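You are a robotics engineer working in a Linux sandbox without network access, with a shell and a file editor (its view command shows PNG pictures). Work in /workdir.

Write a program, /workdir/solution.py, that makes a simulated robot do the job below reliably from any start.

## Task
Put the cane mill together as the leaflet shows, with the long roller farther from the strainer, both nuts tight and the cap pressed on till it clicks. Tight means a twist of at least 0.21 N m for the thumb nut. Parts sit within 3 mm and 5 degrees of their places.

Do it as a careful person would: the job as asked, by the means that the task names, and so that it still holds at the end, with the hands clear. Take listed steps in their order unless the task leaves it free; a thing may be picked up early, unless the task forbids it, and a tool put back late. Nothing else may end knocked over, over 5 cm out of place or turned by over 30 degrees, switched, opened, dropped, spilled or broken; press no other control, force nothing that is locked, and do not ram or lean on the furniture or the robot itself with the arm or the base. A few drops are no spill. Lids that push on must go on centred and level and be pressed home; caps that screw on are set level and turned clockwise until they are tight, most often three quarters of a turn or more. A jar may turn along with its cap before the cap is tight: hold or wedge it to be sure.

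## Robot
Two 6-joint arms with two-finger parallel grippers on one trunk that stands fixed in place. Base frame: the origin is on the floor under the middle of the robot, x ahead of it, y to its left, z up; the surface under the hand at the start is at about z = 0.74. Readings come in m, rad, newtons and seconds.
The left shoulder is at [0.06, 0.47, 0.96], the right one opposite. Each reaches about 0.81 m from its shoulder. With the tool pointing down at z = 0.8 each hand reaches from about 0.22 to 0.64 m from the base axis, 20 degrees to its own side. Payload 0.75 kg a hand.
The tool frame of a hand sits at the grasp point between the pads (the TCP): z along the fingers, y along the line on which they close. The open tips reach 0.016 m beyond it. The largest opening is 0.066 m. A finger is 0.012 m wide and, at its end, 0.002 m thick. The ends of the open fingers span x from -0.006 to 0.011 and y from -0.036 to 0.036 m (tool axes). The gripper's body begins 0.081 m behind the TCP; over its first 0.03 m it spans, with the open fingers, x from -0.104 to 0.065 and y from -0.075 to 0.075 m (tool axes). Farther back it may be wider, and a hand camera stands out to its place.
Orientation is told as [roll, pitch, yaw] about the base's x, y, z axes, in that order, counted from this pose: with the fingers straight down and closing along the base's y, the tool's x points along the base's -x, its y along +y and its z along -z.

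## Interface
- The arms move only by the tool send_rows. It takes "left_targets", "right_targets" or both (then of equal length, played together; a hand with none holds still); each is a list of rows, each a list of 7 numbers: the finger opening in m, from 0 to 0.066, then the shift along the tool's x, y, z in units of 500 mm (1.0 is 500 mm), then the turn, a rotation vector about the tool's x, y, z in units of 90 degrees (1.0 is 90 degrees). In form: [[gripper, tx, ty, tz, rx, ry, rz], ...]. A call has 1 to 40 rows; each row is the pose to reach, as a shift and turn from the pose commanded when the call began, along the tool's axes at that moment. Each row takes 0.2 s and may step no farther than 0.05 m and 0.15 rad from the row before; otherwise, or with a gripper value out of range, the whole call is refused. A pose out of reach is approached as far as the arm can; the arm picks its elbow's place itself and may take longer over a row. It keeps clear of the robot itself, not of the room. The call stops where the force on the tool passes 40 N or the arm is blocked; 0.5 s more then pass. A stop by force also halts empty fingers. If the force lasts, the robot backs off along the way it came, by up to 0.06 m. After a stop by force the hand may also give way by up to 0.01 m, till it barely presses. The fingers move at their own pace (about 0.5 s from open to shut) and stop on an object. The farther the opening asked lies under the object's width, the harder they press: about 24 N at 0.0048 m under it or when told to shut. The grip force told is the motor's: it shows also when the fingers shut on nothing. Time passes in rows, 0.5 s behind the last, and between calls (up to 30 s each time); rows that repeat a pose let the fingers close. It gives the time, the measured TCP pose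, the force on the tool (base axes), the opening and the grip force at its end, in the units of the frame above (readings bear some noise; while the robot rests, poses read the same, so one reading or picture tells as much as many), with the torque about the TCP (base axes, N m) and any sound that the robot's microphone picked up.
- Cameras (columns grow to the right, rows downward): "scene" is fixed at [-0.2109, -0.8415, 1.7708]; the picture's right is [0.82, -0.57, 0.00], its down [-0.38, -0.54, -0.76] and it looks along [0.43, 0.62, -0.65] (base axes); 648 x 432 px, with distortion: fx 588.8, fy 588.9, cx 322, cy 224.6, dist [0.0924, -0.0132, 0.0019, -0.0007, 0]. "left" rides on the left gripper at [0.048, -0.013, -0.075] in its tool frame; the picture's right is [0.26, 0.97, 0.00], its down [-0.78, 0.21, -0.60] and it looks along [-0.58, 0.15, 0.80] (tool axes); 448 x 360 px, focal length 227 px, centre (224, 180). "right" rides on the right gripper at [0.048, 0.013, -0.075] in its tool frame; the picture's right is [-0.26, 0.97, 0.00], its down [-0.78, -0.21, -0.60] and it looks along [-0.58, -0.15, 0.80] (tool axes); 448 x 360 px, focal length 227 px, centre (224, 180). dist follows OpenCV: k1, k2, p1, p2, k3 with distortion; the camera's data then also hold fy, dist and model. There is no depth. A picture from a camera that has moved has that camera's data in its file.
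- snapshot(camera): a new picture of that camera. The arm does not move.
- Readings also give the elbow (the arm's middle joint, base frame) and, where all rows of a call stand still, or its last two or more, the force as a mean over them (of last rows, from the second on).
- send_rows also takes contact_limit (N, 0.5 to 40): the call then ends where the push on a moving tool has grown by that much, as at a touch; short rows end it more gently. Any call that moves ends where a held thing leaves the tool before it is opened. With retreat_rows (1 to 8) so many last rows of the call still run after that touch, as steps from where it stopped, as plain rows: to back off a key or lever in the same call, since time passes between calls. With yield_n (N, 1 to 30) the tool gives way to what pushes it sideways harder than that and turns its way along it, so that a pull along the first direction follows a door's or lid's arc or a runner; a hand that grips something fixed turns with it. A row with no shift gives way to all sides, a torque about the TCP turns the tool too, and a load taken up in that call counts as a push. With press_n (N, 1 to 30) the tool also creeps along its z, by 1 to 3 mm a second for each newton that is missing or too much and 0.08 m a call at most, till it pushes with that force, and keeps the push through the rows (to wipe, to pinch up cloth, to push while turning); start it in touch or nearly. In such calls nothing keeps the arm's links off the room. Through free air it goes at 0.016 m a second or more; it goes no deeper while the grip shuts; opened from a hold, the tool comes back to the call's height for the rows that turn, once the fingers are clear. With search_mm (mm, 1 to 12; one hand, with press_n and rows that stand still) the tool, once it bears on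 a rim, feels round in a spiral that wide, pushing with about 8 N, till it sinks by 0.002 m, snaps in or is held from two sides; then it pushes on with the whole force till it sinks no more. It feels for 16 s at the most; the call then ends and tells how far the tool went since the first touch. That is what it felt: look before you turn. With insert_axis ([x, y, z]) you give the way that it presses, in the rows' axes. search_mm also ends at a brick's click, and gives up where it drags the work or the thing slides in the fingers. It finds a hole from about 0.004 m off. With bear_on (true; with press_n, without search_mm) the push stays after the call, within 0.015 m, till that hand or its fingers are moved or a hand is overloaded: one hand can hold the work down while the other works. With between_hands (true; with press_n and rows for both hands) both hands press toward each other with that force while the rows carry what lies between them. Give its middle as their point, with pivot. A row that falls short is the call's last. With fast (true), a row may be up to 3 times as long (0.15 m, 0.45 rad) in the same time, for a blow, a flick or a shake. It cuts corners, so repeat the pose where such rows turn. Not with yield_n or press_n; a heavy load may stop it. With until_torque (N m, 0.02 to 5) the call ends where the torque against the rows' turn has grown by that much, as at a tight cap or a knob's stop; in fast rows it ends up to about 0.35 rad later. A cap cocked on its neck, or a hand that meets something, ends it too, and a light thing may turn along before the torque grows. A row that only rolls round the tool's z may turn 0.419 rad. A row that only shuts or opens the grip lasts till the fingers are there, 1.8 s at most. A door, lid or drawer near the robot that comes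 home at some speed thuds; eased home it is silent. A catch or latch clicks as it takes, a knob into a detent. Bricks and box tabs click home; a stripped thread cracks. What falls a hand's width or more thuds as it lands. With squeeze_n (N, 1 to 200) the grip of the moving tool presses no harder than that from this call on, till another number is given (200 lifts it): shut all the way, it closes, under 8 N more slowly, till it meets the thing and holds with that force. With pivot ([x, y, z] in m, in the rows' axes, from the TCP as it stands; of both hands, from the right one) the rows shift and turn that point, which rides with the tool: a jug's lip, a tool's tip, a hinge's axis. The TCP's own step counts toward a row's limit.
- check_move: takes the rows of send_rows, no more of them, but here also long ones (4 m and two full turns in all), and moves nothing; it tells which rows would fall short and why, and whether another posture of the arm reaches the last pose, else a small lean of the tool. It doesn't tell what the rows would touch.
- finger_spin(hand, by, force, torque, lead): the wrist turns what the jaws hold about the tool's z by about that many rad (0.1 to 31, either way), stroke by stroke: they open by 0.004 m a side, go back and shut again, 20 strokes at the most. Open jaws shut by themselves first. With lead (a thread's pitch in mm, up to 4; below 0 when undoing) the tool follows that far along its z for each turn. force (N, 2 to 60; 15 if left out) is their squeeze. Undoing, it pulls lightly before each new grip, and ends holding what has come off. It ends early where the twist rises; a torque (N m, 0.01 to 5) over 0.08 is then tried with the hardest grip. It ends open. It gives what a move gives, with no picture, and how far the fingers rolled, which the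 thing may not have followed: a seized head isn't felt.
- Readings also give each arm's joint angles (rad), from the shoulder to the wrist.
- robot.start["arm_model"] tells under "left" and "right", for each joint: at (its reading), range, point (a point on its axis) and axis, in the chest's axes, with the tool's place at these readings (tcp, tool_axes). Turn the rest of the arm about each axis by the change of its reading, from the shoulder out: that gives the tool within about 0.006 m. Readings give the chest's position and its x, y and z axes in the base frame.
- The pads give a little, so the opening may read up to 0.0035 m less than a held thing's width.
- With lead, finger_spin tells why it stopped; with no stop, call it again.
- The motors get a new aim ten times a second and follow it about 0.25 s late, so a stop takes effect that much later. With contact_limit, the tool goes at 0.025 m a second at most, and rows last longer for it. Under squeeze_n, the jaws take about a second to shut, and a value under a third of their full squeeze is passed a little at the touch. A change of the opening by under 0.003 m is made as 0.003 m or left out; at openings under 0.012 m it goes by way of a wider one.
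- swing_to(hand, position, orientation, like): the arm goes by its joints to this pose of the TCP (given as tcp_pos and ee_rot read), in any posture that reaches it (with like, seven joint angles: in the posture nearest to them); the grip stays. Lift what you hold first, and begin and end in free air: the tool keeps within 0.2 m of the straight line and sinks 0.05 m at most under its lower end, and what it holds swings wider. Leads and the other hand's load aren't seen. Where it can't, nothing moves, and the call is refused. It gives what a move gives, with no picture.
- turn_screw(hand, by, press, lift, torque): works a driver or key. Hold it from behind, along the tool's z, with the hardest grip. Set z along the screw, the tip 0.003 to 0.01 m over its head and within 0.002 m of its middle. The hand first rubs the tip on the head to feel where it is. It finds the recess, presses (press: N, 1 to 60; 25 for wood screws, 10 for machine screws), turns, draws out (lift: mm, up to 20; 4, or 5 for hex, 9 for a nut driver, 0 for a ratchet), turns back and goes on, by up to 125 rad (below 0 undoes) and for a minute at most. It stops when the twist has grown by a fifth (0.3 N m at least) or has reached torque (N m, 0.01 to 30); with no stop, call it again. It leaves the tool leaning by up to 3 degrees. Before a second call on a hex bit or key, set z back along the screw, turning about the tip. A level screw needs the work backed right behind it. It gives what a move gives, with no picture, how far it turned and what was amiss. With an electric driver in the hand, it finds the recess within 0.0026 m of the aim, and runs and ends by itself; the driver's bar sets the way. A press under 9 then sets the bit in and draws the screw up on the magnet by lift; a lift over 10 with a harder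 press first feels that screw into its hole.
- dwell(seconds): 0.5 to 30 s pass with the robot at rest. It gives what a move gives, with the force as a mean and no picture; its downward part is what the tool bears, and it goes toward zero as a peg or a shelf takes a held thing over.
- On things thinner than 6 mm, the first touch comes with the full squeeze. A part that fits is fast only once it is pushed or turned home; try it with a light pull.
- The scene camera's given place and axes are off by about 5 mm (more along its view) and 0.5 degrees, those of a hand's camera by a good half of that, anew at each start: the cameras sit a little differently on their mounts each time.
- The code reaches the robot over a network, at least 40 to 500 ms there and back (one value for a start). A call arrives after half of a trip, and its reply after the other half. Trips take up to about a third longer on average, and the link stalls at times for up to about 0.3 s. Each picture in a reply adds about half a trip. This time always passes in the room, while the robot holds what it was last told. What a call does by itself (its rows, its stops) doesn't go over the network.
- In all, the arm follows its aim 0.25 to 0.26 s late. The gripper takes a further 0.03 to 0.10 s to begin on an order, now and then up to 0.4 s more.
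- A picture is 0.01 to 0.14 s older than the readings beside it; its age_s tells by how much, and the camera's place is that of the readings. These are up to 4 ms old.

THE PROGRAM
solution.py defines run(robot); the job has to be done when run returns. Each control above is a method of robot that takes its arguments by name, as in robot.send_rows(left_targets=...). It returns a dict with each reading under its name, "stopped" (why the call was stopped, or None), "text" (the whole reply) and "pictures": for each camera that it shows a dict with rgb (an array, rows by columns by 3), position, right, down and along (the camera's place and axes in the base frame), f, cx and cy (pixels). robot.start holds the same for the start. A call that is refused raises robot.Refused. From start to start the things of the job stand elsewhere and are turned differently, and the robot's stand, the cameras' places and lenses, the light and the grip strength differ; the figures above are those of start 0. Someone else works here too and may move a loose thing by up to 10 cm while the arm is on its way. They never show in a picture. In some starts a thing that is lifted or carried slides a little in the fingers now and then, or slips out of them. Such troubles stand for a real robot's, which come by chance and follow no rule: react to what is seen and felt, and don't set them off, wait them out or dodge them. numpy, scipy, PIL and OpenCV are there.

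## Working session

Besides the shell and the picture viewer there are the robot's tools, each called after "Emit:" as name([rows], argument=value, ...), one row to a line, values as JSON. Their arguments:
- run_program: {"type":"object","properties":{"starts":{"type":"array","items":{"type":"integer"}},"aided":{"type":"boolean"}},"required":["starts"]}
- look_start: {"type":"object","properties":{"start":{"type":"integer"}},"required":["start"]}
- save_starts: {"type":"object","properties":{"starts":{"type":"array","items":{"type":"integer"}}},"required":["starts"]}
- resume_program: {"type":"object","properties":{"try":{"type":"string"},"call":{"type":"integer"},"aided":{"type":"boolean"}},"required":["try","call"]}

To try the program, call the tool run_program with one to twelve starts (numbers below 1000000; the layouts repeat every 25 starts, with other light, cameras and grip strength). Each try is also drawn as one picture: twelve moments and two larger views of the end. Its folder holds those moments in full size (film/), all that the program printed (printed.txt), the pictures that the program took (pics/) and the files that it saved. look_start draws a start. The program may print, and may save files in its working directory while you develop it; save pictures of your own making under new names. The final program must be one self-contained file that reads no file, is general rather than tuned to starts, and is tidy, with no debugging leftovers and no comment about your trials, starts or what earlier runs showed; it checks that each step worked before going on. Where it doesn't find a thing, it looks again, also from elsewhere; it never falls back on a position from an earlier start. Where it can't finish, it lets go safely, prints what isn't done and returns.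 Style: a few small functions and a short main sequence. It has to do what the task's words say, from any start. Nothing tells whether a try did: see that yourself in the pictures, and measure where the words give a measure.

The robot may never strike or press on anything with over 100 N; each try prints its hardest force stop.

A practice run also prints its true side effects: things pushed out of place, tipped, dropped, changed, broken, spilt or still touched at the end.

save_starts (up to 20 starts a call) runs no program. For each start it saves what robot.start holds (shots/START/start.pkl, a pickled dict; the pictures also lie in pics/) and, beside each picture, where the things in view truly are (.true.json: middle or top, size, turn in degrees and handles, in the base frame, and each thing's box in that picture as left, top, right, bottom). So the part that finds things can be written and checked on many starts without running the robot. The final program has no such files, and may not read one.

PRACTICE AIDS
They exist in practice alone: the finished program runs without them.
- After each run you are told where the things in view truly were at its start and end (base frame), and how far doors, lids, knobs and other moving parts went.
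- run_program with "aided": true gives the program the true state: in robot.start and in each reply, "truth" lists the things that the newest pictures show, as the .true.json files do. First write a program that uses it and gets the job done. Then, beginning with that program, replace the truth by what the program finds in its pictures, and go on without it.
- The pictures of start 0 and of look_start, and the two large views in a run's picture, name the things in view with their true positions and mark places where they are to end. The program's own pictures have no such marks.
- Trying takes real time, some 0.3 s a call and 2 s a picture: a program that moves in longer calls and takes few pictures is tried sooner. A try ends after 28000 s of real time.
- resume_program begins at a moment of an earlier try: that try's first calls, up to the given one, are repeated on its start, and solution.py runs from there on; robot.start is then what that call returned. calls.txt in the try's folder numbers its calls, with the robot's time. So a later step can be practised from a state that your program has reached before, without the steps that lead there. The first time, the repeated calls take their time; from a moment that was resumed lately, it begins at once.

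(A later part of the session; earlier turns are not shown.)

```bash
cd /workdir && cat src/m_steps.py src/o_main.py
```

```text
# ---------------------------------------------------------------- putting parts in their seats

# Shifts to try where a part catches, with a turn in units of what each kind can bear.
PROBES = np.c_[np.r_[[[0, 0]] * 2, 1.3 * polygon(5)[[0, 2, 4, 1, 3]], 2.6 * polygon(7, 0.4)[[0, 3, 6, 2, 5, 1, 4]]] * MM,
               [0, 0, 1, -1, 0, 2, -2, 0, 1, -1, 0, 1, -1, 0]]
PROBE_TURNS = {"bridge": 0.005, "guide": 0.015, "gear": 0.06, "crank": 0.06}
# What is pressed home: the height of its top, the fingers' opening and their sways (mm), and the forces to try (N).
PRESSES = {"bush": (19, 21, (9, -2, 6), (13, 14, 16, 18)), "cap": (16.5, 3, (), (13, 16, 19, 22, 25))}


class Insertion:
    """Brings a held part into its seat, by where the hand's camera sees the mill."""

    def __init__(self, hold, seat, rehearsed=None):
        self.hold, self.cell, self.seat, self.blind = hold, hold.cell, seat, rehearsed is not None
        if not hold.choose_goal(self.cell.goals(seat), seat):
            raise Setback(f"the {seat.kind} cannot be set in as it is held")
        self.place, self.seen = inverse(self.cell.mill) @ hold.goal, rehearsed if self.blind else self.cell.mill
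        self.probes = PROBES * [1, 1, PROBE_TURNS.get(seat.kind, 0)]
        hold.goal = self.seen @ self.place

    def look(self):
        hold = self.hold
        view = hold.look()
        cover = hold.shape.at(hold.arm.tool)
        self.seen = self.cell.sight_mill(view, self.seen, cover, 0.05 if self.blind else 1)
        hold.goal = self.seen @ self.place
        if self.seat.shaft:
            shaft = self.cell.sight_turn(view, self.cell.seated(self.seat.shaft)[0], self.seen, cover)
            self.place = self.place @ pose(yaw=wrap(yaw_of(inverse(hold.goal) @ shaft), np.pi / 2) * (self.seat.kind in KEYED))
            hold.goal = self.seen @ self.place
            hold.goal[:2, 3] = apply(shaft, [0, 0, 0.13])[:2]
        P(' mill', mm(difference(self.seen, self.cell.mill))[:3], 'f %.2f' % self.cell.found, 'ERR', mm(self.hold.error))  # dbg

    def approach(self):
        hold, gate = self.hold, self.seat.gates[0]
        hold.hover(gate + 0.012)
        self.look()
        if hold.error[2] > gate + 0.035:
            hold.step(hold.error[2] - 0.008)
        hold.step(min(hold.error[2] - 0.002, gate + 0.009))
        self.look()

    def thread(self, gate):
        """Gets the part past a height at which it may catch. Gives the probe that did it."""
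        hold, depth = self.hold, max(gate - 0.003, self.seat.drop)
        for count, probe in enumerate(self.probes):
            if count:
                hold.arm.relax()
                hold.step(gate + 0.005, probe)
                self.look()
            hold.centre(gate + 0.002, probe, 4 if gate == self.seat.gates[0] else 3)
            truth(hold.part, hold.goal)  # dbg
            if np.linalg.norm(hold.error[:2]) > 0.012 or np.linalg.norm(hold.error[3:5]) > 0.25:
                break
            if hold.sink(depth, probe) and hold.look() and hold.error[2] < depth + 0.0015:
                return probe
        hold.step(self.seat.rise)
        raise Setback(f"the {self.seat.kind} does not go in")

    def mesh(self, other):
        """Turns the held gear, and its roller with it, till its teeth stand over the other gear's gaps."""
        hold, roller = self.hold, self.cell.seated(self.seat.shaft)[0]
        hold.sink(0.016)
        self.cell.sight_turn(hold.look(), other, self.seen, hold.shape.at(hold.arm.tool))
        turn = wrap(np.pi / 12 - yaw_of(inverse(self.cell.mill) @ other.pose) - yaw_of(self.place), np.pi / 6)
        P(' mesh %.1f' % np.degrees(turn))  # dbg
        self.place, roller.pose = self.place @ pose(yaw=turn), roller.pose @ pose(yaw=turn)
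        hold.goal = hold.goal @ pose(yaw=turn + np.clip(turn, -0.07, 0.07))
        hold.arm.glide(hold.tool_for(0.013))
        hold.goal = hold.goal @ pose(yaw=-np.clip(turn, -0.07, 0.07))

    def lower(self, probe):
        """Takes the part down the rest of the way."""
        hold, drop = self.hold, self.seat.drop
        for height in np.linspace(hold.error[2], drop, 1 + int(np.ceil(max(hold.error[2] - drop, 0) / 0.009)))[1:]:
            if not any(hold.sink(height, probe + extra) or hold.error[2] < drop + 0.0015 for extra in self.probes[1:8]):
                hold.step(self.seat.rise)
                raise Setback(f"the {self.seat.kind} does not go down")

    def run(self):
        hold, seat = self.hold, self.seat
        self.approach()
        probe = [self.thread(gate) for gate in seat.gates][-1] * [1, 1, 0]
        for other in self.cell.seated("gear") if seat.kind == "gear" else ():
            self.mesh(other)
        self.lower(probe)
        hold.arm.clicked = False
        if seat.kind == "cap":
            hold.arm.lean(8, hold.pose[:3, 3])
            P(' cap', mm(hold.error)); truth(hold.part, hold.goal)  # dbg
        hold.part.pose, hold.part.seat = self.cell.mill @ self.place, seat
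        hold.release()


def inspect(cell, arm, part):
    """A seated part's place and its pose, as the hand's camera sees them. A part that is not there is forgotten."""
    view = arm.look()
    seen = cell.sight_mill(view, cell.mill, part.shape, without=part)
    place, others = seen @ inverse(cell.mill) @ part.pose, cell.assembly(part).at(seen)
    guesses = [raised(T, height) for height in (0, 0.006, 0.012) for T in lookalikes(part.kind, place)]
    T, found, _ = max((fit(SHAPES[part.kind], guess, [view], [0.0007, 0.0007, 0.003, 0.03, 0.03, 0.1], others, search=4) for guess in guesses),
                      key=lambda result: result[1])
    note('placed', arm, view, part.kind, T, found, cell)  # dbg
    P(' placed', mm(difference(T, place)), 'f %.2f %.2f' % (cell.found, found)); truth(part)  # dbg
    if found < 0.38:
        cell.lose(part)
        raise Setback(f"the {part.kind} is not in its seat")
    if part.kind not in ("bridge", "guide"):
        part.pose = part.pose @ pose(yaw=yaw_of(inverse(place) @ T))
    return place, T


def lowest_corner(axes):
    """The point of the fingertips that meets a level face first."""
    weights = np.exp(-(TIP_CORNERS - TIP_CORNERS.mean(0)) @ axes[2] / 0.001)
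    return weights @ TIP_CORNERS / weights.sum()


def stand_over(cell, part):
    """Brings a hand over a seated part, from where its fingertips can come down on the part's top. Gives that arm."""
    top, opening, *_ = PRESSES.get(part.kind, (edge_points(SHAPES[part.kind])[:, 2].max() / MM, 30))
    heading, tilt = (angles.ravel() for angles in np.meshgrid(np.arange(HEADINGS) * 2 * np.pi / HEADINGS, np.radians([20, 28, 33, 38, 43, 48])))
    tools = np.array([pose(apply(part.pose, top * MM * UP) - axes @ lowest_corner(axes), axes) for axes in aimed(heading, tilt)])
    terrain, choices = cell.terrain(part), []
    for arm in cell.arms:
        q = np.nan_to_num(arm.backward(tools))
        scores = np.minimum(merits(arm, terrain, tools, opening * MM + 0.004, 0.035), 0.5) - 0.8 * np.abs(tilt - 0.5) - 0.1 * np.abs(q[:, 3])
        scores += 0.2 * (arm is cell.busy) - 0.03 * np.abs(q - arm.q).sum(1) + cell.whim() * cell.dice.random(len(q))
        choices.append((scores.max(), arm, tools[scores.argmax()]))
    _, arm, T = max(choices, key=lambda choice: choice[0])
    P(' stand over', arm.side, '%.2f tilt %.0f' % (_, np.degrees(np.pi - tilt_of(T))))  # dbg
    cell.use(arm)
    cell.travel(arm, moved(raised(T, 0.035), -0.004 * arm.outward(T)), cell.terrain())
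    return arm


def press(arm, T, kind, force):
    """Sets the fingertips down on a part in this pose, toward its high side, leans on it and rises again."""
    (top, opening, sways, _), axes = PRESSES[kind], arm.tool[:3, :3]
    ahead = unit(np.cross(axes[:, 1], UP))
    ahead *= np.sign(ahead @ arm.outward(T))
    point, tip = apply(T, top * MM * UP) + ahead * np.clip(-0.08 * T[:3, 2] @ ahead, -0.005, 0.005) * bool(sways), lowest_corner(axes)
    tool = pose(point - axes @ tip, axes)
    arm.glide(raised(tool, 0.012), max(opening * MM, 0.034 * bool(sways)))
    arm.nudge(raised(tool, 0.006), tip, opening=opening * MM)
    arm.nudge(raised(tool, 0.002), tip)
    arm.nudge(raised(tool, -0.002), tip)
    err = lambda A: mm((apply(A, tip) - point) @ np.c_[ahead, np.cross(UP, ahead), UP]); before = err(arm.tool)  # dbg
    arm.lean(force, tip, [ahead * sway * MM for sway in sways])
    P(' leant', before, err(arm.tool))  # dbg
    arm.glide(raised(arm.tool, 0.01))
    arm.glide(raised(tool, 0.035), OPEN)


def press_home(cell, part):
    """Presses a bush till it sits flat, or the cap till it clicks, a little harder each time."""
    clicked = cell.busy.clicked
    arm = stand_over(cell, part)
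    for count, force in enumerate(PRESSES[part.kind][3] + (0,)):
        place, T = inspect(cell, arm, part)
        flat = count and (T - place)[2, 3] < 0.0026 + 0.0003 * count and tilt_of(inverse(place) @ T) < 0.026 + 0.007 * count
        if (clicked or arm.clicked) if part.kind == "cap" else flat:
            return
        if force:
            press(arm, T, part.kind, force)
    raise Setback(f"the {part.kind} does not go home")


def check_seated(cell, part):
    """Makes sure that a part has come down in its seat; if not, it counts as loose again."""
    arm = cell.busy if cell.setbacks == 0 else stand_over(cell, part)
    for _ in range(2):
        place, T = inspect(cell, arm, part)
        if (T - place)[2, 3] < 0.0035:
            return
        arm = stand_over(cell, part)
    part.pose, part.seat = part.pose @ inverse(place) @ T, None
    raise Setback(f"the {part.kind} sits too high")


# ---------------------------------------------------------------- the job

MOST_ACTIONS, MOST_SETBACKS = 20, 7


def rehearse(cell, plan):
    """The bridge hides the mill from the hand that holds it, so that hand looks at the mill beforehand, from the same posture."""
    cell.travel(plan.arm, raised(plan.goal @ plan.tool, plan.seat.gates[0]), cell.terrain())
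    return cell.sight_mill(plan.arm.look(), cell.mill)


def carry(cell, plan):
    """Takes a part to its seat, or to a spot on the way there."""
    P('=====', plan.part.kind, plan.arm.side, 'seat' if plan.seat else 'RELAY', 'score %.2f' % plan.score, 'w', mm(plan.grip.width), 'from', mm(plan.start[:3, 3]), 'tilts', [round(180 - np.degrees(tilt_of(T @ plan.tool))) for T in (plan.start, plan.goal)], 't', plan.arm.reply['time_s'])  # dbg
    cell.use(plan.arm)
    rehearsed = rehearse(cell, plan) if plan.seat and plan.part.kind == "bridge" else None
    hold = take(cell, plan)
    if hold and plan.seat:
        Insertion(hold, plan.seat, rehearsed).run()
    elif hold:
        hold.put_down(turns_of(plan.part.kind, plan.goal))


def secure(cell, part):
    if part.kind == "nut":
        Tightening(cell, part).run()
    elif part.kind in PRESSES:
        press_home(cell, part)
    else:
        check_seated(cell, part)


def free_hand(cell):
    """Puts down what is still in the fingers, or forgets what has left them."""
    arm = cell.busy
    if cell.hold and cell.hold.firm:
        arm.relax()
        cell.hold.put_down()
    elif cell.hold:
        cell.lose(cell.hold.part)
        arm.burden, cell.hold = 0.0, None
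    if arm.opening == 0:
        arm.grip(min(arm.width + 0.01, OPEN))
    arm.relax()


def recover(cell, seat):
    """Looks where things went wrong. A part that has fallen into its seat counts as put there."""
    place = cell.busy.tool[:3, 3]
    free_hand(cell)
    look_about(cell, place, None if cell.occupant(seat) else seat)
    for part in [] if cell.occupant(seat) else cell.loose(seat.kind):
        T = min(cell.goals(seat), key=lambda goal: np.linalg.norm(difference(goal, part.pose)))
        gap = difference(part.pose, T)
        if np.linalg.norm(gap[:2]) < 0.004 and gap[2] < (0.016 if seat.kind in (*PRESSES, "nut") else 0.003) and np.linalg.norm(gap[3:5]) < 0.25:
            part.pose, part.seat = T, seat


def advance(cell, seat):
    """Does the next thing toward filling a seat. Tells when it is done."""
    if cell.area is None:
        survey(cell)
    elif part := cell.occupant(seat):
        secure(cell, part)
        return True
    elif cell.loose(seat.kind):
        carry(cell, plan_ahead(cell, seat) or choose(cell, seat))
    else:
        identify(cell, sum((look_round(cell, arm) for arm in cell.arms), []), seat)
        if not cell.loose(seat.kind):
            raise Setback(f"the {seat.kind} is nowhere to be seen")
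    return False


def fill(cell, seat):
    """Tells whether the seat got filled."""
    cell.setbacks, troubled = 0, False
    for _ in range(MOST_ACTIONS):
        try:
            if troubled and cell.area is not None:
                recover(cell, seat)
            troubled = False
            if advance(cell, seat):
                return True
        except Setback as trouble:
            print(f"{seat.kind}: {trouble}")
            P('SETBACK', trouble)  # dbg
            cell.setbacks, troubled = cell.setbacks + 1, True
            if cell.setbacks > MOST_SETBACKS:
                break
    return False


def withdraw(cell):
    for _ in range(3):
        try:
            free_hand(cell)
            return cell.park(cell.busy)
        except Setback as trouble:
            print(f"withdrawing: {trouble}")


def run(robot):
    cell, left = Cell(robot), list(SEATS)
    while left and fill(cell, left[0]):
        left.pop(0)
    withdraw(cell)
    print("Not done: " + ", ".join(seat.kind for seat in left) if left else "The mill is put together.")
```

```bash
cd /workdir && cat src/f_arm.py src/i_cell.py
```

```text
# ---------------------------------------------------------------- moving an arm

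OPEN = 0.066
PAD = np.array([3.5, 0, 11]) * MM
ROW_SHIFT, ROW_TURN, MOST_ROWS, SETTLING_ROWS = 0.049, 0.147, 40, 3
STIFFNESS, STRAIN_SHARES = np.array([43, 265, 227, 40, 37, 10]), np.array([1, 1, 0.85, 1, 0.6, 0])
RUNG, RUNGS, LEAST_BEND = 0.02, (0, 1, 3, 5, 8, 11, 14), 0.28
REVERSAL_COSTS = np.array([3, 20, 14, 0, 0, 0])


class Arm(Linkage):
    """Moves the tool to true poses, allowing for the slack that friction leaves in each joint."""

    def __init__(self, robot, side):
        super().__init__(robot.start, side)
        self.robot, self.opening, self.burden, self.clicked = robot, OPEN, 0.0, False
        self.read(robot.start)
        self.heading, self.wanted, self.aim = np.zeros(6), self.q, self.q

    def read(self, reply):
        self.reply, self.q = reply, self.angles(reply)
        self.width = reply[self.side + "_gripper_width"]

    @property
    def tool(self):
        return self.true_pose(self.q)

    def slack(self, q, heading):
        """How far the joints stay from their aim while they turn this way."""
        lever = self.loads(q)
        middle = np.array([0, 0.044 * lever[1], 0.018 * lever[2], 0, 0.001, 0])
        play = np.array([0.0018, 0.002 + 0.033 * lever[1], 0.0063, 0.0013, 0.0028, 0.0024])
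        sag = -self.jacobian(q)[2] * self.burden / STIFFNESS
        return middle + sag - heading * (play + np.abs(sag) * [0, 0.49, 0.2, 0.1, 0.1, 0])

    def heading_for(self, q):
        heading = np.where(np.abs(q - self.wanted) > 0.0003, np.sign(q - self.wanted), self.heading)
        return np.maximum(heading, [-1, 1 if self.burden and self.steepest > -np.inf else -1, -1, -1, -1, -1])

    def steps(self, start, end, pace):
        """Joint angles from start to end, no more than a part of a row's length apart."""
        gap = difference(self.forward(end), self.forward(start))
        count = max(np.linalg.norm(gap[:3]) / ROW_SHIFT, np.linalg.norm(gap[3:]) / ROW_TURN, *np.abs(end - start) / 0.2) / pace
        count = int(count) + 1
        while True:
            angles = np.linspace(start, end, count + 1)
            poses = [self.forward(q) for q in angles]
            gaps = np.array([difference(a, b) for a, b in zip(poses, poses[1:])]).reshape(-1, 2, 3)
            if np.all(np.linalg.norm(gaps, axis=2) < [ROW_SHIFT, ROW_TURN]):
                return list(angles[1:])
            count += 1

    def send(self, aims, openings, **options):
        origin = inverse(self.forward(self.aim))
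        shifts = [origin @ self.forward(aim) for aim in aims]
        rows = [[opening, *T[:3, 3] / 0.5, *rotvec(T) / (np.pi / 2)] for opening, T in zip(openings, shifts)]
        try:
            self.read(self.robot.send_rows(**{self.side + "_targets": np.array(rows, float).tolist()}, **options))
        except self.robot.Refused as refusal:
            raise Setback(f"a move was refused: {refusal}") from None
        self.aim, self.opening = aims[-1], openings[-1]
        self.clicked |= "click" in self.reply["text"]
        if "heard" in self.reply["text"]: P('HEARD', extra(self.reply))  # dbg
        stopped = self.reply["stopped"] or ("the arm fell short" if "out of reach" in self.reply["text"] else None)
        if stopped:
            P('STOPPED', stopped, extra(self.reply))  # dbg
            self.heading, self.wanted, self.aim = np.zeros(6), self.q, self.q
        return stopped

    def follow(self, path, opening=None, pace=0.8, free=True, **options):
        """Goes through joint readings. In free air, the readings at the end correct the aim."""
        aims, opening = [self.aim], self.opening if opening is None else opening
        for q in path:
            q = q + max(LEAST_BEND - q[2], 0) * np.array([0, -0.5, 1, 0, -0.5, 0])
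            self.heading = self.heading_for(q)
            taut = self.wanted - self.slack(self.wanted, self.heading)
            if np.abs(taut - aims[-1]).max() > 0.012:
                aims += self.steps(aims[-1], taut, 1.0)
            aims += self.steps(aims[-1], q - self.slack(q, self.heading), pace)
            self.wanted = q
        aims += aims[-1:] * SETTLING_ROWS
        for first in range(1, len(aims), MOST_ROWS):
            batch = aims[first:first + MOST_ROWS]
            if stopped := self.send(batch, [opening] * len(batch), **options):
                raise Setback(stopped)
        if free:
            self.relax()

    def glide(self, T, opening=None, step=0.02, **options):
        """Goes straight to a true pose."""
        start = self.true_pose(self.wanted)
        gap = difference(T, start)
        count = 1 + int(max(np.linalg.norm(gap[:3]) / step, np.linalg.norm(gap[3:]) / 0.1))
        return self.follow([self.readings_for(moved(start, gap[:3] * t, gap[3:] * t)) for t in np.arange(1, count + 1) / count],
                           opening, **options)

    @property
    def steepest(self):
        """The least angle that the shoulder can rise to. Overloaded, it can only hold and sink."""
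        return self.q[1] if self.moment(self.q + self.misreading(self.q), self.burden) > SHOULDER_TORQUE else -np.inf

    def column(self, q):
        """Readings from q upward, a rung apart: straight up where the arm can, else in the shoulder's arc or the elbow's."""
        path, steepest = [q], self.steepest
        while len(path) <= RUNGS[-1]:
            T = self.true_pose(q)
            higher = self.backward(raised(T, RUNG)) - self.misreading(q)
            if self.ease(higher) < -0.15 or (self.burden and higher[1] > q[1] - 0.008):
                higher = self.levelled(q - [0, RUNG / 0.55, 0, 0, 0, 0], T[2, :3])
            if higher[1] < steepest:
                higher = self.levelled(np.r_[q[:2], max(q[2] - RUNG / 0.25, 0.3), q[3:]], T[2, :3])
            path.append(q := higher if self.ease(higher) > min(self.ease(q), -0.3) else q)
        return path

    def crossing(self, start, end, level):
        """Readings from start to end. An overloaded shoulder rises first; a load is kept level."""
        corner = np.r_[start[0], end[1], start[2:]] if self.burden and end[1] < start[1] else start
        legs = [np.linspace(a, b, int(np.ceil(np.abs(b - a).max() / 0.06)) + 1)[1:] for a, b in ((start, corner), (corner, end))]
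        path, ups = np.concatenate(legs + [[end]]), [self.true_pose(q)[2, :3] for q in (start, end)]
        return [self.levelled(q, up) if level else q for q, up in zip(path, unit(np.linspace(*ups, len(path))))]

    def risks(self, path, terrain, balls):
        """What each step of a path risks by closeness, by a joint's end, or by an overloaded shoulder having to rise."""
        path = np.array(path)
        stalls = (np.diff(path[:, 1], prepend=path[0, 1]) < -0.005) & (self.moment(path, self.burden) > SHOULDER_TORQUE + 0.3)
        ends = np.any((path < self.limits[:, 0]) | (path > self.limits[:, 1] + 0.02), 1)
        return 5 * np.exp(-self.clearance(terrain, np.array([self.true_pose(q) for q in path]), balls) / 0.008) + 10 * (stalls | ends)

    def route(self, T, terrain, load, rungs):
        """The way to a tool pose that risks least, crossing over at one of these rungs: its risk, its rise and crossing, and its descent."""
        balls = gripper_balls(OPEN) if load is None else np.r_[gripper_balls(self.width), load_balls(load)]
        up, down, ways = self.column(self.q), self.column(self.readings_for(T)), []
        up_risks, down_risks = (np.minimum(risks, 1 + 9 * (risks > 10)) + 0.05 for risks in
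                                (self.risks(up, terrain, balls), self.risks(down[::-1], terrain, balls)[::-1]))
        for i, j in itertools.product(rungs, rungs):
            risk = up_risks[:i + 1].sum() + down_risks[:j + 1].sum()
            if all(risk < way[0] for way in ways):
                across = self.crossing(up[i], down[j], load is not None)
                ways.append((risk + self.risks(across, terrain, balls).sum(), up[1:i + 1] + across, down[:j][::-1]))
        return min(ways, key=lambda way: way[0])

    def nearest(self, T, point, moving, leeway):
        """The readings that bring a point of the tool closest to its place in pose T by these joints, and the misfit."""
        q, scale = self.wanted, 1 / np.array([0.00025] * 3 + [leeway[0], *leeway])
        for _ in range(4):
            gap = difference(T @ pose(point), self.true_pose(q) @ pose(point)) * scale
            J = self.jacobian(q + self.misreading(q), point) * scale[:, None] * moving
            q = q + np.linalg.solve(J.T @ J + 4 * np.eye(6), J.T @ gap)
        return q, gap @ gap

    def nudge(self, T, point=PAD, leeway=(0.008, 0.02), opening=None, free=True):
        """A short, exact move of a point of the tool. The tool leans and turns a little rather than let a big joint turn back."""
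        choices = []
        for big in itertools.product((1, 0), repeat=3):
            q, misfit = self.nearest(T, point, np.r_[big, 1, 1, 1], leeway)
            heading = self.heading_for(q)
            rising = 1e5 if q[1] < min(self.steepest, self.wanted[1]) - 0.0003 else 40 * (heading[1] < 0)
            choices.append((misfit + sum(big) + rising + (heading != self.heading) @ REVERSAL_COSTS, q))
        q = min(choices, key=lambda choice: choice[0])[1]
        count = 1 + int(np.linalg.norm(T[:3, 3] - self.true_pose(self.wanted)[:3, 3]) / 0.003)
        return self.follow(np.linspace(self.wanted, q, count + 1)[1:], opening, free=free)

    def swayed(self, aim, point, shifts):
        """The aim changed so that the wrist shifts a point of the tool by each of these level shifts."""
        J = self.jacobian(self.q + self.misreading(self.q), point)[:2, 3:5]
        aims = np.tile(aim, (len(shifts), 1))
        aims[:, 3:5] += np.asarray(shifts)[:, :2] @ J @ np.linalg.inv(J.T @ J + 0.001 * np.eye(2))
        return list(aims)

    def wiggle(self, size, point):
        """Rubs a point of the tool about, quickly along the arm and slowly across it, where the arm is softer."""
        phase, outward = np.linspace(0, 2 * np.pi, 33)[1:, None], about(2, self.q[0])
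        shifts = (size + 0.001) * np.sin(8 * phase) * outward[:, 0] + 2 * size * np.sin(phase) * outward[:, 1]
        aims = self.swayed(self.aim, point, shifts) + [self.aim] * SETTLING_ROWS
        return self.send(aims, [self.opening] * len(aims))

    def lean(self, force, point, sways=()):
        """Bears straight down with a point of the tool by straining each joint as that force would, and eases off.

        Meanwhile the wrist sways that point by these level shifts. Gives the tool's pose under the load.
        """
        strain = self.jacobian(self.q + self.misreading(self.q), point)[2] * -force / STIFFNESS * STRAIN_SHARES
        self.heading = np.where(np.abs(strain) > 0.004, np.sign(strain), self.heading)
        rest = self.q - self.slack(self.q, self.heading)
        aims = self.steps(self.aim, rest, 1) + list(np.linspace(rest, rest + strain, 3 + int(force / 4))[1:])
        for aim in self.swayed(aims[-1], point, sways) if len(sways) else []:
            aims += list(np.linspace(aims[-1], aim, 4)[1:]) + [aim]
        aims += aims[-1:] * SETTLING_ROWS
        self.send(aims, [self.opening] * len(aims))
        pressed = self.tool
        P('  lean', force, self.reply.get(self.side + '_mean force'), extra(self.reply))  # dbg
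        aims = list(np.linspace(self.aim, self.q - self.slack(self.q, self.heading), 4)[1:])
        self.send(aims, [self.opening] * len(aims))
        self.wanted = self.q
        return pressed

    def relax(self):
        """Takes the pose that the tool has come to as the one wanted."""
        self.wanted, self.aim = self.q, self.q - self.slack(self.q, self.heading)

    def grip(self, opening, rows=3):
        self.send([self.aim] * rows, [opening] * rows)

    def view(self, picture, q):
        view = View(picture, self.mount)
        view.mask = finger_mask(view, self.width)
        view.arm, view.q, view.camera = self, q, self.true_pose(q) @ self.mount
        view.picture = picture  # dbg
        return view

    def snapshot(self):
        picture = self.robot.snapshot(camera=self.side)["pictures"][self.side]
        self.q = self.sharpened(self.q, camera_pose(picture) @ inverse(self.given_mount))
        return picture, self.q

    def look(self):
        return self.view(*self.snapshot())


# ---------------------------------------------------------------- the work place

class Seat:
    """A part's place in the mill, the heights over it at which the part may catch, the height to let go at (mm),
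    and the roller whose shaft it goes over."""

    def __init__(self, kind, place, gates, drop=3.5, shaft=None):
        self.kind, self.place, self.gates, self.drop = kind, pose(np.array(place) * MM), np.array(gates) * MM, drop * MM
        self.rise, self.shaft = self.gates[0] + 0.012, shaft


SEATS = ([Seat("bush", (0, y, 47), [11], 9) for y in (SEAT_Y, -SEAT_Y)] + [Seat("strainer", (-46.2, -71.9, 31.7), [12])]
         + [Seat(SHORT, (0, -SEAT_Y, 50.3), [16.5]), Seat(LONG, (0, SEAT_Y, 50.3), [16.5])]
         + [Seat("guide", (-51, 0, 43.6), [15]), Seat("bridge", (0, 0, 136), [70, 25])]
         + [Seat("bush", (0, SEAT_Y, 135.9), [70, 59], 15, LONG), Seat("bush", (0, -SEAT_Y, 135.9), [42], 15, SHORT)]
         + [Seat("nut", (0, y, 146.6), [14], 10) for y in (POST_Y, -POST_Y)]
         + [Seat("gear", (0, SEAT_Y, 156), [49.5, 39], 4, LONG), Seat("gear", (0, -SEAT_Y, 156), [21.6], 4, SHORT)]
         + [Seat("crank", (0, SEAT_Y, 178), [27.5, 17], 4, LONG), Seat("cap", (0, SEAT_Y, 195), [10.5], 7, LONG)])
KEYED, THREAD = ("gear", "crank"), 7.5 * MM


class Part:
    """A part as it was last seen or left. A nut's height is the length of thread that it has yet to run down."""

    def __init__(self, kind, T):
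        self.kind, self.pose, self.seat, self.height = kind, T, None, THREAD

    @property
    def shape(self):
        return SHAPES[self.kind].at(self.pose)


def lookalikes(kind, T, tumbled=False):
    """The poses that a part may truly have when it seems from afar to have this one."""
    twists = {"gear": (0, -30, 30), "nut": (0, -12, 12), LONG: range(-45, 45, 15), SHORT: range(-45, 45, 15)}.get(kind, (0,))
    poses = [T @ pose(yaw=np.radians(twist)) for twist in twists]
    flipped = pose(UP * edge_points(SHAPES[kind])[:, 2].max(), about(0, np.pi))
    return poses + [twisted @ flipped for twisted in poses if tumbled and kind in ("bush", "nut", "cap", "gear")]


class Cell:
    """The two arms and what is known of the things on the table."""

    def __init__(self, robot):
        self.arms = [Arm(robot, side) for side in ("left", "right")]
        self.busy, self.hold = self.arms[1], None
        self.mill, self.table, self.area, self.parts, self.fixtures = None, None, None, [], []
        self.setbacks, self.dice, self.tumbled = 0, np.random.default_rng(0), set()

    def whim(self):
        """A chance share in a choice's score, so that a way that fails is not tried over and over."""
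        return self.dice.uniform(0, 0.12 * self.setbacks)

    def loose(self, kind):
        return [part for part in self.parts if part.kind == kind and not part.seat]

    def seated(self, kind):
        return [part for part in self.parts if part.kind == kind and part.seat]

    def occupant(self, seat):
        return next((part for part in self.parts if part.seat is seat), None)

    def lose(self, part):
        """Forgets a part that has fallen from the fingers or from its seat, and may lie any way up."""
        self.parts.remove(part)
        self.tumbled.add(part.kind)

    def missing(self):
        return list((collections.Counter(seat.kind for seat in SEATS) - collections.Counter(part.kind for part in self.parts)).elements())

    def on_mill(self, part):
        return np.all(np.abs(apply(inverse(self.mill), part.pose[:3, 3])[:2] - TRAY.mean(0) * MM) < np.ptp(TRAY, axis=0) * MM / 2)

    def shapes(self, without=None):
        return [UNKNOWN if self.mill is None else BASE.at(self.mill)] + [part.shape for part in self.parts if part is not without]

    def terrain(self, without=None):
        return Terrain([STAND] + self.fixtures + self.shapes(without))

    def assembly(self, without=None):
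        """The mill as far as it is built, in its own frame."""
        return sum((part.shape.at(inverse(self.mill)) for part in self.parts if part.seat and part is not without), BASE)

    def goals(self, seat):
        """The poses in which a part fits a seat."""
        T = self.mill @ seat.place
        for shaft in self.seated(seat.shaft):
            T[:3, :3] = shaft.pose[:3, :3]
        return spins(T, 4) if seat.kind in KEYED else turns_of(seat.kind, T, 2 * HEADINGS)

    def spots(self, part, tilt):
        """Poses in which a part, so tilted, would lie on the table and clear of the other things."""
        balls = load_balls(SHAPES[part.kind])
        attitudes = [about(2, 2 * np.pi * k / HEADINGS) @ about(1, side) for side in {tilt, -tilt} for k in range(HEADINGS)]
        points = [balls[:, :3] @ R.T for R in attitudes]
        places = np.stack(np.meshgrid(*(np.arange(low, high, 0.045) for low, high in zip(*self.area))), -1).reshape(-1, 2)
        terrain, spots = self.terrain(part), []
        for R, body in zip(attitudes, points):
            middle = (body.min(0) + body.max(0)) / 2
            free = terrain.gaps(np.c_[places, np.full(len(places), TABLE_Z + 0.02)][:, None] + (body - middle)[::3] * [1, 1, 0]).min(1) > 0.0199
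            spots += [pose([*place - middle[:2], TABLE_Z - body[:, 2].min()], R) for place in places[free]]
        return np.array(spots)

    def travel(self, arm, T, terrain, load=None, rungs=RUNGS[1:]):
        """Rises, crosses over and comes down to a tool pose, by the way that keeps clearest."""
        risk, across, descent = arm.route(T, terrain, load, rungs)
        if rungs[0]: P(' travel risk %.1f' % risk, len(across), len(descent))  # dbg
        arm.follow(across, pace=0.6 if arm.burden else 0.8 if descent else 0.95)
        if descent or (load is None and arm.opening < OPEN):
            arm.follow(descent, OPEN if load is None else None)

    def park(self, arm):
        self.travel(arm, pose([0.3, arm.shoulder[1] * 0.95, 1.08], aimed(0, 0.2)), self.terrain(), rungs=RUNGS)

    def use(self, arm):
        if self.busy is not arm:
            self.park(self.busy)
        self.busy = arm

    def sight_mill(self, view, guess, cover=None, doubt=1.0, without=None):
        """Where this arm, in this posture, sees the mill."""
        T, found, count = fit(self.assembly(without), guess, [view], np.repeat([0.003, 0.008], 3) * doubt, cover, search=5 * (doubt > 0.5), reaches=(4, 3, 2))
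        note('mill', self.busy, view, 'base', T, found, self); self.found = found  # dbg
        if found < 0.25 and count > 150 and doubt > 0.5:
            raise Setback("the mill is not where it was")
        return T if found > 0.25 and count > 40 else guess

    def sight_part(self, view, part, guesses, doubt, search):
        """Finds a loose part anew from close by, or else forgets it."""
        near = [other.shape for other in self.parts if other is not part and np.linalg.norm(other.pose[:3, 3] - part.pose[:3, 3]) < 0.2]
        sway, terrain = 0.008 if abs(np.cos(tilt_of(part.pose))) > 0.995 else 0.08, self.terrain(part)
        T, found, _ = max((fit(SHAPES[part.kind], guess, [view], [doubt, doubt, 0.004, sway, sway, 8 * doubt], sum(near, BASE.at(self.mill)),
                               search=search, reaches=(6, 4, 3, 2)) for guess in guesses),
                          key=lambda result: result[1] * terrain.bears(SHAPES[part.kind].at(result[0])) ** 0.5
                          * (1 + 0.04 * result[0][:3, 2] @ part.pose[:3, 2]))
        note('table', self.busy, view, part.kind, T, found, self)  # dbg
        P(' see', mm(difference(T, part.pose)), 'f %.2f' % found)  # dbg
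        if found < 0.42 - FAINTNESS.get(part.kind, 0):
            self.parts.remove(part)
            raise Setback(f"the {part.kind} is not where it was")
        part.pose = T

    def sight_turn(self, view, part, seen, cover):
        """Measures how a seated roller or gear is turned. Gives its pose as the arm sees it."""
        place, others = seen @ inverse(self.mill) @ part.pose, self.assembly(part).at(seen) + cover
        period = np.pi / 2 if part.kind in SHAFT_ENDS else np.pi / 6
        T, found, count = max((fit(SHAFT_ENDS.get(part.kind, SHAPES[part.kind]), place @ pose(yaw=yaw), [view],
                                   [0.0007, 0.0007, 0.001, 0.001, 0.001, 0.15], others, search=2, reaches=(3, 2, 2))
                               for yaw in np.arange(-3, 3) * period / 6), key=lambda result: result[1])
        P('  turn', part.kind, mm(difference(T, place)), 'f %.2f' % found, count, 'yaw %.0f' % np.degrees(yaw_of(T))); truth(part)  # dbg
        note('shaft', self.busy, view, part.kind, T, found, self)  # dbg
        if found < 0.45 or count < 25:
            return place
        part.pose = part.pose @ pose(yaw=yaw_of(inverse(place) @ T))
        return T
```

```bash
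cd /workdir && cat src/k_hold.py src/n_nuts.py
```

```text
# ---------------------------------------------------------------- a part in the fingers

LEEWAY = {"bridge": (0.004, 0.003), "guide": (0.008, 0.008), "gear": (0.008, 0.015), "crank": (0.008, 0.015)}
TIP_CORNERS = np.array([[8.6, 0, 16], [-1.2, 0, 16]]) * MM
STRAIGHT = np.zeros(3)


def grasp_for(plan):
    """The planned grasp, on the part as it was last seen, with the fingertips off the ground."""
    part, period = plan.part, 2 * np.pi / SYMMETRY.get(plan.part.kind, 1000)
    T = part.pose @ pose(yaw=period * np.rint(yaw_of(inverse(part.pose) @ plan.start) / period)) @ plan.tool
    return raised(T, max(0, edge_points(part.shape)[:, 2].min() + 0.0012 - apply(T, TIP_CORNERS)[:, 2].min()))


def take(cell, plan):
    """Comes down on a part, looking twice on the way, and lifts it. Stops short if it lies otherwise than planned."""
    arm, part, planned = plan.arm, plan.part, grasp_for(plan)
    height = max(0.045, edge_points(part.shape)[:, 2].max() + 0.03 - planned[2, 3])
    while height > 0.03 and arm.ease(arm.backward(raised(planned, height))) < 0.1:
        height -= 0.01
    cell.travel(arm, moved(raised(planned, height), -0.004 * arm.outward(planned)), cell.terrain())
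    cell.sight_part(arm.look(), part, lookalikes(part.kind, part.pose, part.kind in cell.tumbled), 0.01, 30)
    if np.linalg.norm(difference(grasp_for(plan), planned) / np.repeat([np.clip(0.015 * plan.ease, 0.003, 0.015), 0.25], 3)) > 1:
        cell.setbacks += 0.25
        return None
    arm.glide(raised(grasp_for(plan), 0.012), plan.grip.opening)
    cell.sight_part(arm.look(), part, [part.pose], 0.003, 6)
    grasp = grasp_for(plan)
    for _ in range(3):
        arm.nudge(grasp)
        if np.linalg.norm(apply(arm.tool, PAD) - apply(grasp, PAD)) < 0.002:
            break
    P(' grasp err', mm(difference(arm.tool, grasp))); truth(part)  # dbg
    arm.grip(0, 4)
    cell.hold = Hold(cell, plan)
    cell.hold.lift()
    return cell.hold


class Hold:
    """A part in the fingers. Its goal is given in the world as this arm sees it."""

    def __init__(self, cell, plan):
        self.cell, self.arm, self.part, self.grip, self.meant = cell, plan.arm, plan.part, plan.grip, plan.goal @ plan.tool
        self.pose, self.goal = inverse(self.arm.tool) @ self.part.pose, self.part.pose

    @property
    def shape(self):
        return SHAPES[self.part.kind].at(self.pose)

    @property
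    def error(self):
        return difference(self.arm.tool @ self.pose, self.goal)

    @property
    def firm(self):
        return self.arm.opening == 0 and max(self.grip.width - 0.004, 0.001) < self.arm.width < self.grip.width + 0.004

    def check(self):
        if not self.firm:
            raise Setback(f"the {self.part.kind} is not in the fingers")

    def tool_for(self, height):
        return raised(self.goal, height) @ inverse(self.pose)

    def look(self):
        """Takes a picture and finds in it how the part now sits in the fingers."""
        self.check()
        view, shape = self.arm.look(), SHAPES[self.part.kind]
        camera, view.camera = view.camera, self.arm.mount
        T, found, _ = fit(shape, self.pose, [view], [0.002, 0.0015, 0.002, 0.02, 0.04, 0.02], search=5, reaches=(4, 3, 2))
        if found < 0.55:
            swings = [pose(PAD, about(1, angle)) @ pose(-PAD) @ self.pose for angle in np.arange(-0.48, 0.5, 0.08)]
            wide = max((fit(shape, guess, [view], [0.004, 0.001, 0.004, 0.02, 0.06, 0.02], search=12, reaches=(6, 4, 3, 2)) for guess in swings),
                       key=lambda result: result[1])
            P('  wide %.2f -> %.2f' % (found, wide[1]))  # dbg
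            T, found, _ = wide if wide[1] > found + 0.05 else (T, found, _)
        d = difference(T, self.pose)  # dbg
        if found < .55 or np.abs(d[:3]).max() > .001 or np.abs(d[3:]).max() > .02: P(' hand', mm(d), 'f %.2f' % found, 'w', mm(self.arm.width))  # dbg
        note('hand', self.arm, view, self.part.kind, T, found, self.cell)  # dbg
        self.pose, view.camera = T, camera
        return view

    def lift(self):
        self.check()
        self.arm.burden = WEIGHTS.get(self.part.kind, 0.0)
        P(' lift moment %.1f' % self.arm.moment(self.arm.q + self.arm.misreading(self.arm.q), self.arm.burden))  # dbg
        self.arm.follow(self.arm.column(self.arm.q)[1:3])
        self.look()

    def choose_goal(self, goals, seat=None):
        """Takes the goal that suits the way the part is held, as near as can be to the one meant. Tells whether any does."""
        arm, tools, (drop, rise, hover) = self.arm, goals @ inverse(self.pose), heights_at(seat)
        q = np.nan_to_num(arm.backward(raised(tools, hover)) - arm.misreading(arm.q))
        merit = merits(arm, self.cell.terrain(self.part), raised(tools, drop), self.grip.opening, rise - drop, 1.5)
        merit = np.minimum(merit, (q[:, 1] - arm.steepest) / 0.04 + 0.3)
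        best = np.argmax(np.minimum(merit, 0.6) - np.linalg.norm((tools - self.meant) * [0.4, 0.4, 0.4, 1], axis=(1, 2)))
        P(' goal merit %.2f' % merit[best])  # dbg
        self.goal = goals[best]
        return merit[best] > -0.2

    def hover(self, height):
        """Carries the part to over its goal, at least this high, and as high as it takes to keep well clear."""
        arm, terrain, balls = self.arm, self.cell.terrain(self.part), np.r_[gripper_balls(self.arm.width), load_balls(self.shape)]
        heights = height + np.arange(0, 0.1, 0.004)
        tools = np.array([self.tool_for(h) for h in heights])
        T = tools[np.argmax(np.minimum(terrain.clearance(tools, balls), 0.02) - 0.05 * heights + np.minimum(arm.ease(arm.backward(tools)), 0))]
        self.cell.travel(arm, moved(T, -0.004 * arm.outward(T)), terrain, self.shape)

    def step(self, height, probe=STRAIGHT, free=True):
        """Brings the part to a height over its goal, shifted and turned by the probe."""
        T = moved(raised(self.goal, height), [*probe[:2], 0], probe[2] * UP) @ inverse(self.pose)
        self.arm.nudge(T, self.pose[:3, 3], LEEWAY.get(self.part.kind, (0.008, 0.05)), free=free)

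    def centre(self, height, probe, tries):
        """Comes down to a height in ever shorter steps, till the part is right over its goal."""
        log = []  # dbg
        for count in range(tries):
            error = self.error
            off = np.linalg.norm(error[:2] - probe[:2]) + abs(error[5] - probe[2]) * {"bridge": 0.09, "gear": 0.01, "crank": 0.01}.get(self.part.kind, 0)
            if off < 0.0006 + 0.0001 * count and height - 0.0015 < error[2] < height + 0.002:
                break
            self.step(max(height, 0.6 * height + 0.4 * error[2] - 0.0005), probe)
            log.append(mm(self.error[:3]).tolist())  # dbg
        P(' centre', log, mm(self.error[3:]))  # dbg

    def sink(self, height, probe=STRAIGHT):
        """Lowers the part to a height, with a wiggle if it catches. Tells whether it got there."""
        self.step(height - 0.0025, probe, free=False)
        log = [mm(self.error[:3]).tolist()]  # dbg
        for size in (0.0012, 0.0022):
            if self.error[2] > height:
                self.arm.wiggle(size, self.pose[:3, 3])
                log.append(mm(self.error[:3]).tolist())  # dbg
        P(' sink', mm(height), log, mm(self.error[3:]))  # dbg
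        self.check()
        return self.error[2] <= height

    def release(self):
        self.arm.grip(self.grip.opening - 0.002)
        self.arm.burden, self.cell.hold = 0.0, None
        self.arm.relax()
        self.arm.follow(self.arm.column(self.arm.q)[1:3])

    def put_down(self, spots=()):
        """Sets the part down on one of these spots, or else wherever there is room, upright if it can, or where it was taken."""
        arm = self.arm
        choices = (spots, self.cell.spots(self.part, 0), self.part.pose[None], self.cell.spots(self.part, np.pi / 2))
        if not any(len(goals) and self.choose_goal(goals) for goals in choices):
            self.goal = self.part.pose
        self.cell.travel(arm, arm.true_pose(arm.column(arm.readings_for(self.tool_for(0)))[1]), self.cell.terrain(self.part), self.shape)
        self.look()
        arm.glide(self.tool_for(0.006))
        arm.glide(self.tool_for(-0.0015), step=0.003, free=False)
        P(' put down', mm(self.goal[:3, 3]), mm(self.error))  # dbg
        self.part.pose = moved(self.goal, [*self.error[:2], 0])
        self.release()
        if 0.5 < tilt_of(self.goal) < 2.6:
            self.cell.lose(self.part)
            look_about(self.cell, self.goal[:3, 3])


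# ---------------------------------------------------------------- turning the nuts down

LEAD, NUT_OPENING = 1.25 * MM / (2 * np.pi), 0.042
STROKE_STEP, FIRM_TWIST, TIGHT_TWIST = 0.1, 0.3, 0.42
STROKE_TILTS = (0, 15, 22, 30, 38, 45)


def longest_run(flags):
    bounds = np.flatnonzero(np.diff(np.r_[0, flags, 0])).reshape(-1, 2)
    return slice(*max(bounds, key=np.diff, default=(0, 0)))


def plan_stroke(cell, nut):
    """The arm that can make the longest clockwise stroke round a nut, and its tool poses in the nut's frame."""
    terrain, choices = cell.terrain(nut), []
    for arm, tilt in itertools.product(cell.arms, np.radians(STROKE_TILTS)):
        x, y, _ = arm.outward(nut.pose) @ nut.pose[:3, :3]
        pad, height = PAD * [tilt > 0, 1, 1], 0.0055 + 0.005 * (np.cos(tilt) + np.sin(tilt))
        tools = np.array([pose(height * UP - axes @ pad, axes) for axes in aimed(np.arctan2(y, x) - np.arange(-2.8, 2.8, STROKE_STEP), tilt)])
        stroke = tools[longest_run(merits(arm, terrain, raised(nut.pose, 0.003) @ tools, NUT_OPENING, 0.01) > 0.15)]
        choices.append((len(stroke) - 6 * tilt, arm, stroke))
    _, arm, stroke = max(choices, key=lambda choice: choice[0] if len(choice[2]) > 3 else -99)
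    if len(stroke) <= 3:
        raise Setback("the nut is out of reach")
    return arm, stroke


def is_tight(twists):
    """Whether the twists read so far (N m) end high, over what friction in the joints makes them read anyway."""
    risen = twists - max(np.median(twists), 0.06)
    return twists[-1] > TIGHT_TWIST or np.all(risen[-3:] > 0.25) or np.sum(twists[-14:] > FIRM_TWIST) >= 6


class Tightening:
    """Turns a nut down its post: in long strokes while it is high, then in short steps, reading the twist."""

    def __init__(self, cell, nut):
        self.cell, self.nut, (self.arm, self.stroke) = cell, nut, plan_stroke(cell, nut)
        self.at, self.last = len(self.stroke) // 2, len(self.stroke) - 1
        P(' stroke', self.arm.side, len(self.stroke), 'tilt %.0f' % np.degrees(np.pi - tilt_of(self.stroke[0])))  # dbg
        cell.use(self.arm)
        cell.travel(self.arm, raised(nut.pose, THREAD + 0.025) @ self.stroke[self.at], cell.terrain())
        self.measure()

    def measure(self):
        """Looks at the nut. Its height is counted from the turns made, unless it is seen to be quite another."""
        nut, planned = self.nut, self.nut.pose
        self.place, T = inspect(self.cell, self.arm, nut)
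        nut.pose, height = planned, (T - self.place)[2, 3]
        if height > THREAD + 0.004:
            nut.pose, nut.seat = raised(planned, height), None
            raise Setback("the nut is not on its thread")
        if abs(height + 0.0013 - nut.height) > 0.003:
            nut.height = max(height, 0)

    def tool_at(self, index):
        return raised(self.place, max(self.nut.height, 0)) @ self.stroke[index]

    def swing(self, end, **options):
        way = 1 if end > self.at else -1
        path, self.at = [self.arm.readings_for(self.tool_at(index)) for index in range(self.at, end + way, way)[1:]], end
        self.arm.follow(path, pace=0.95, **options)

    def let_go(self):
        self.arm.grip(NUT_OPENING, 1)
        self.arm.relax()

    def regrip(self):
        self.let_go()
        self.swing(0)
        for _ in range(5):
            if np.linalg.norm(difference(self.arm.tool @ pose(PAD), self.tool_at(0) @ pose(PAD))[:3]) < 0.0025:
                break
            self.arm.nudge(self.tool_at(0), leeway=(0.008, 0.05))
        self.arm.grip(0, 1)
        if not 0.025 < self.arm.width < 0.033:
            raise Setback("the fingers missed the nut")

    def turn(self, steps):
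        """Turns the nut by at most so many steps. Gives the twist (N m) at the end."""
        if self.at == self.last or self.arm.opening > 0:
            self.regrip()
        first, steps = self.at, min(steps, self.last - self.at)
        try:
            self.swing(first + steps, free=False, **({"until_torque": 0.2} if steps > 2 else {}))
            twist = self.arm.reply[self.arm.side + "_wrist_torque"][2]
        except Setback:
            self.at = int(np.argmax(np.sum(self.stroke[:, :3, :3] * (inverse(self.place) @ self.arm.tool)[:3, :3], (1, 2))))
            twist = FIRM_TWIST
            self.let_go()
        self.nut.height -= (self.at - first) * STROKE_STEP * LEAD
        P(' turned', steps, mm(self.nut.height), 'w', mm(self.arm.width), mm(difference(self.arm.tool, self.tool_at(self.at))[:3]), twist)  # dbg
        return twist

    def run(self):
        """Turns till the twist is high, or till the pads slip over the lobes, having twisted as hard as they can."""
        twists = np.zeros(1)
        self.arm.glide(self.tool_at(self.at), NUT_OPENING)
        while not is_tight(twists) and self.nut.height > -0.002:
            free_run = int((self.nut.height / LEAD - 1.8) / STROKE_STEP)
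            twists = np.r_[twists, self.turn(1 if twists[-6:].max() > FIRM_TWIST - 0.04 else max(free_run, 2))]
        tight = self.nut.height > -0.002
        self.nut.height = max(self.nut.height, 0)
        self.let_go()
        self.arm.follow(self.arm.column(self.arm.q)[1:3], OPEN)
        self.measure()
        if not tight or self.nut.height > 0.002:
            raise Setback("the nut is not tight yet")
```

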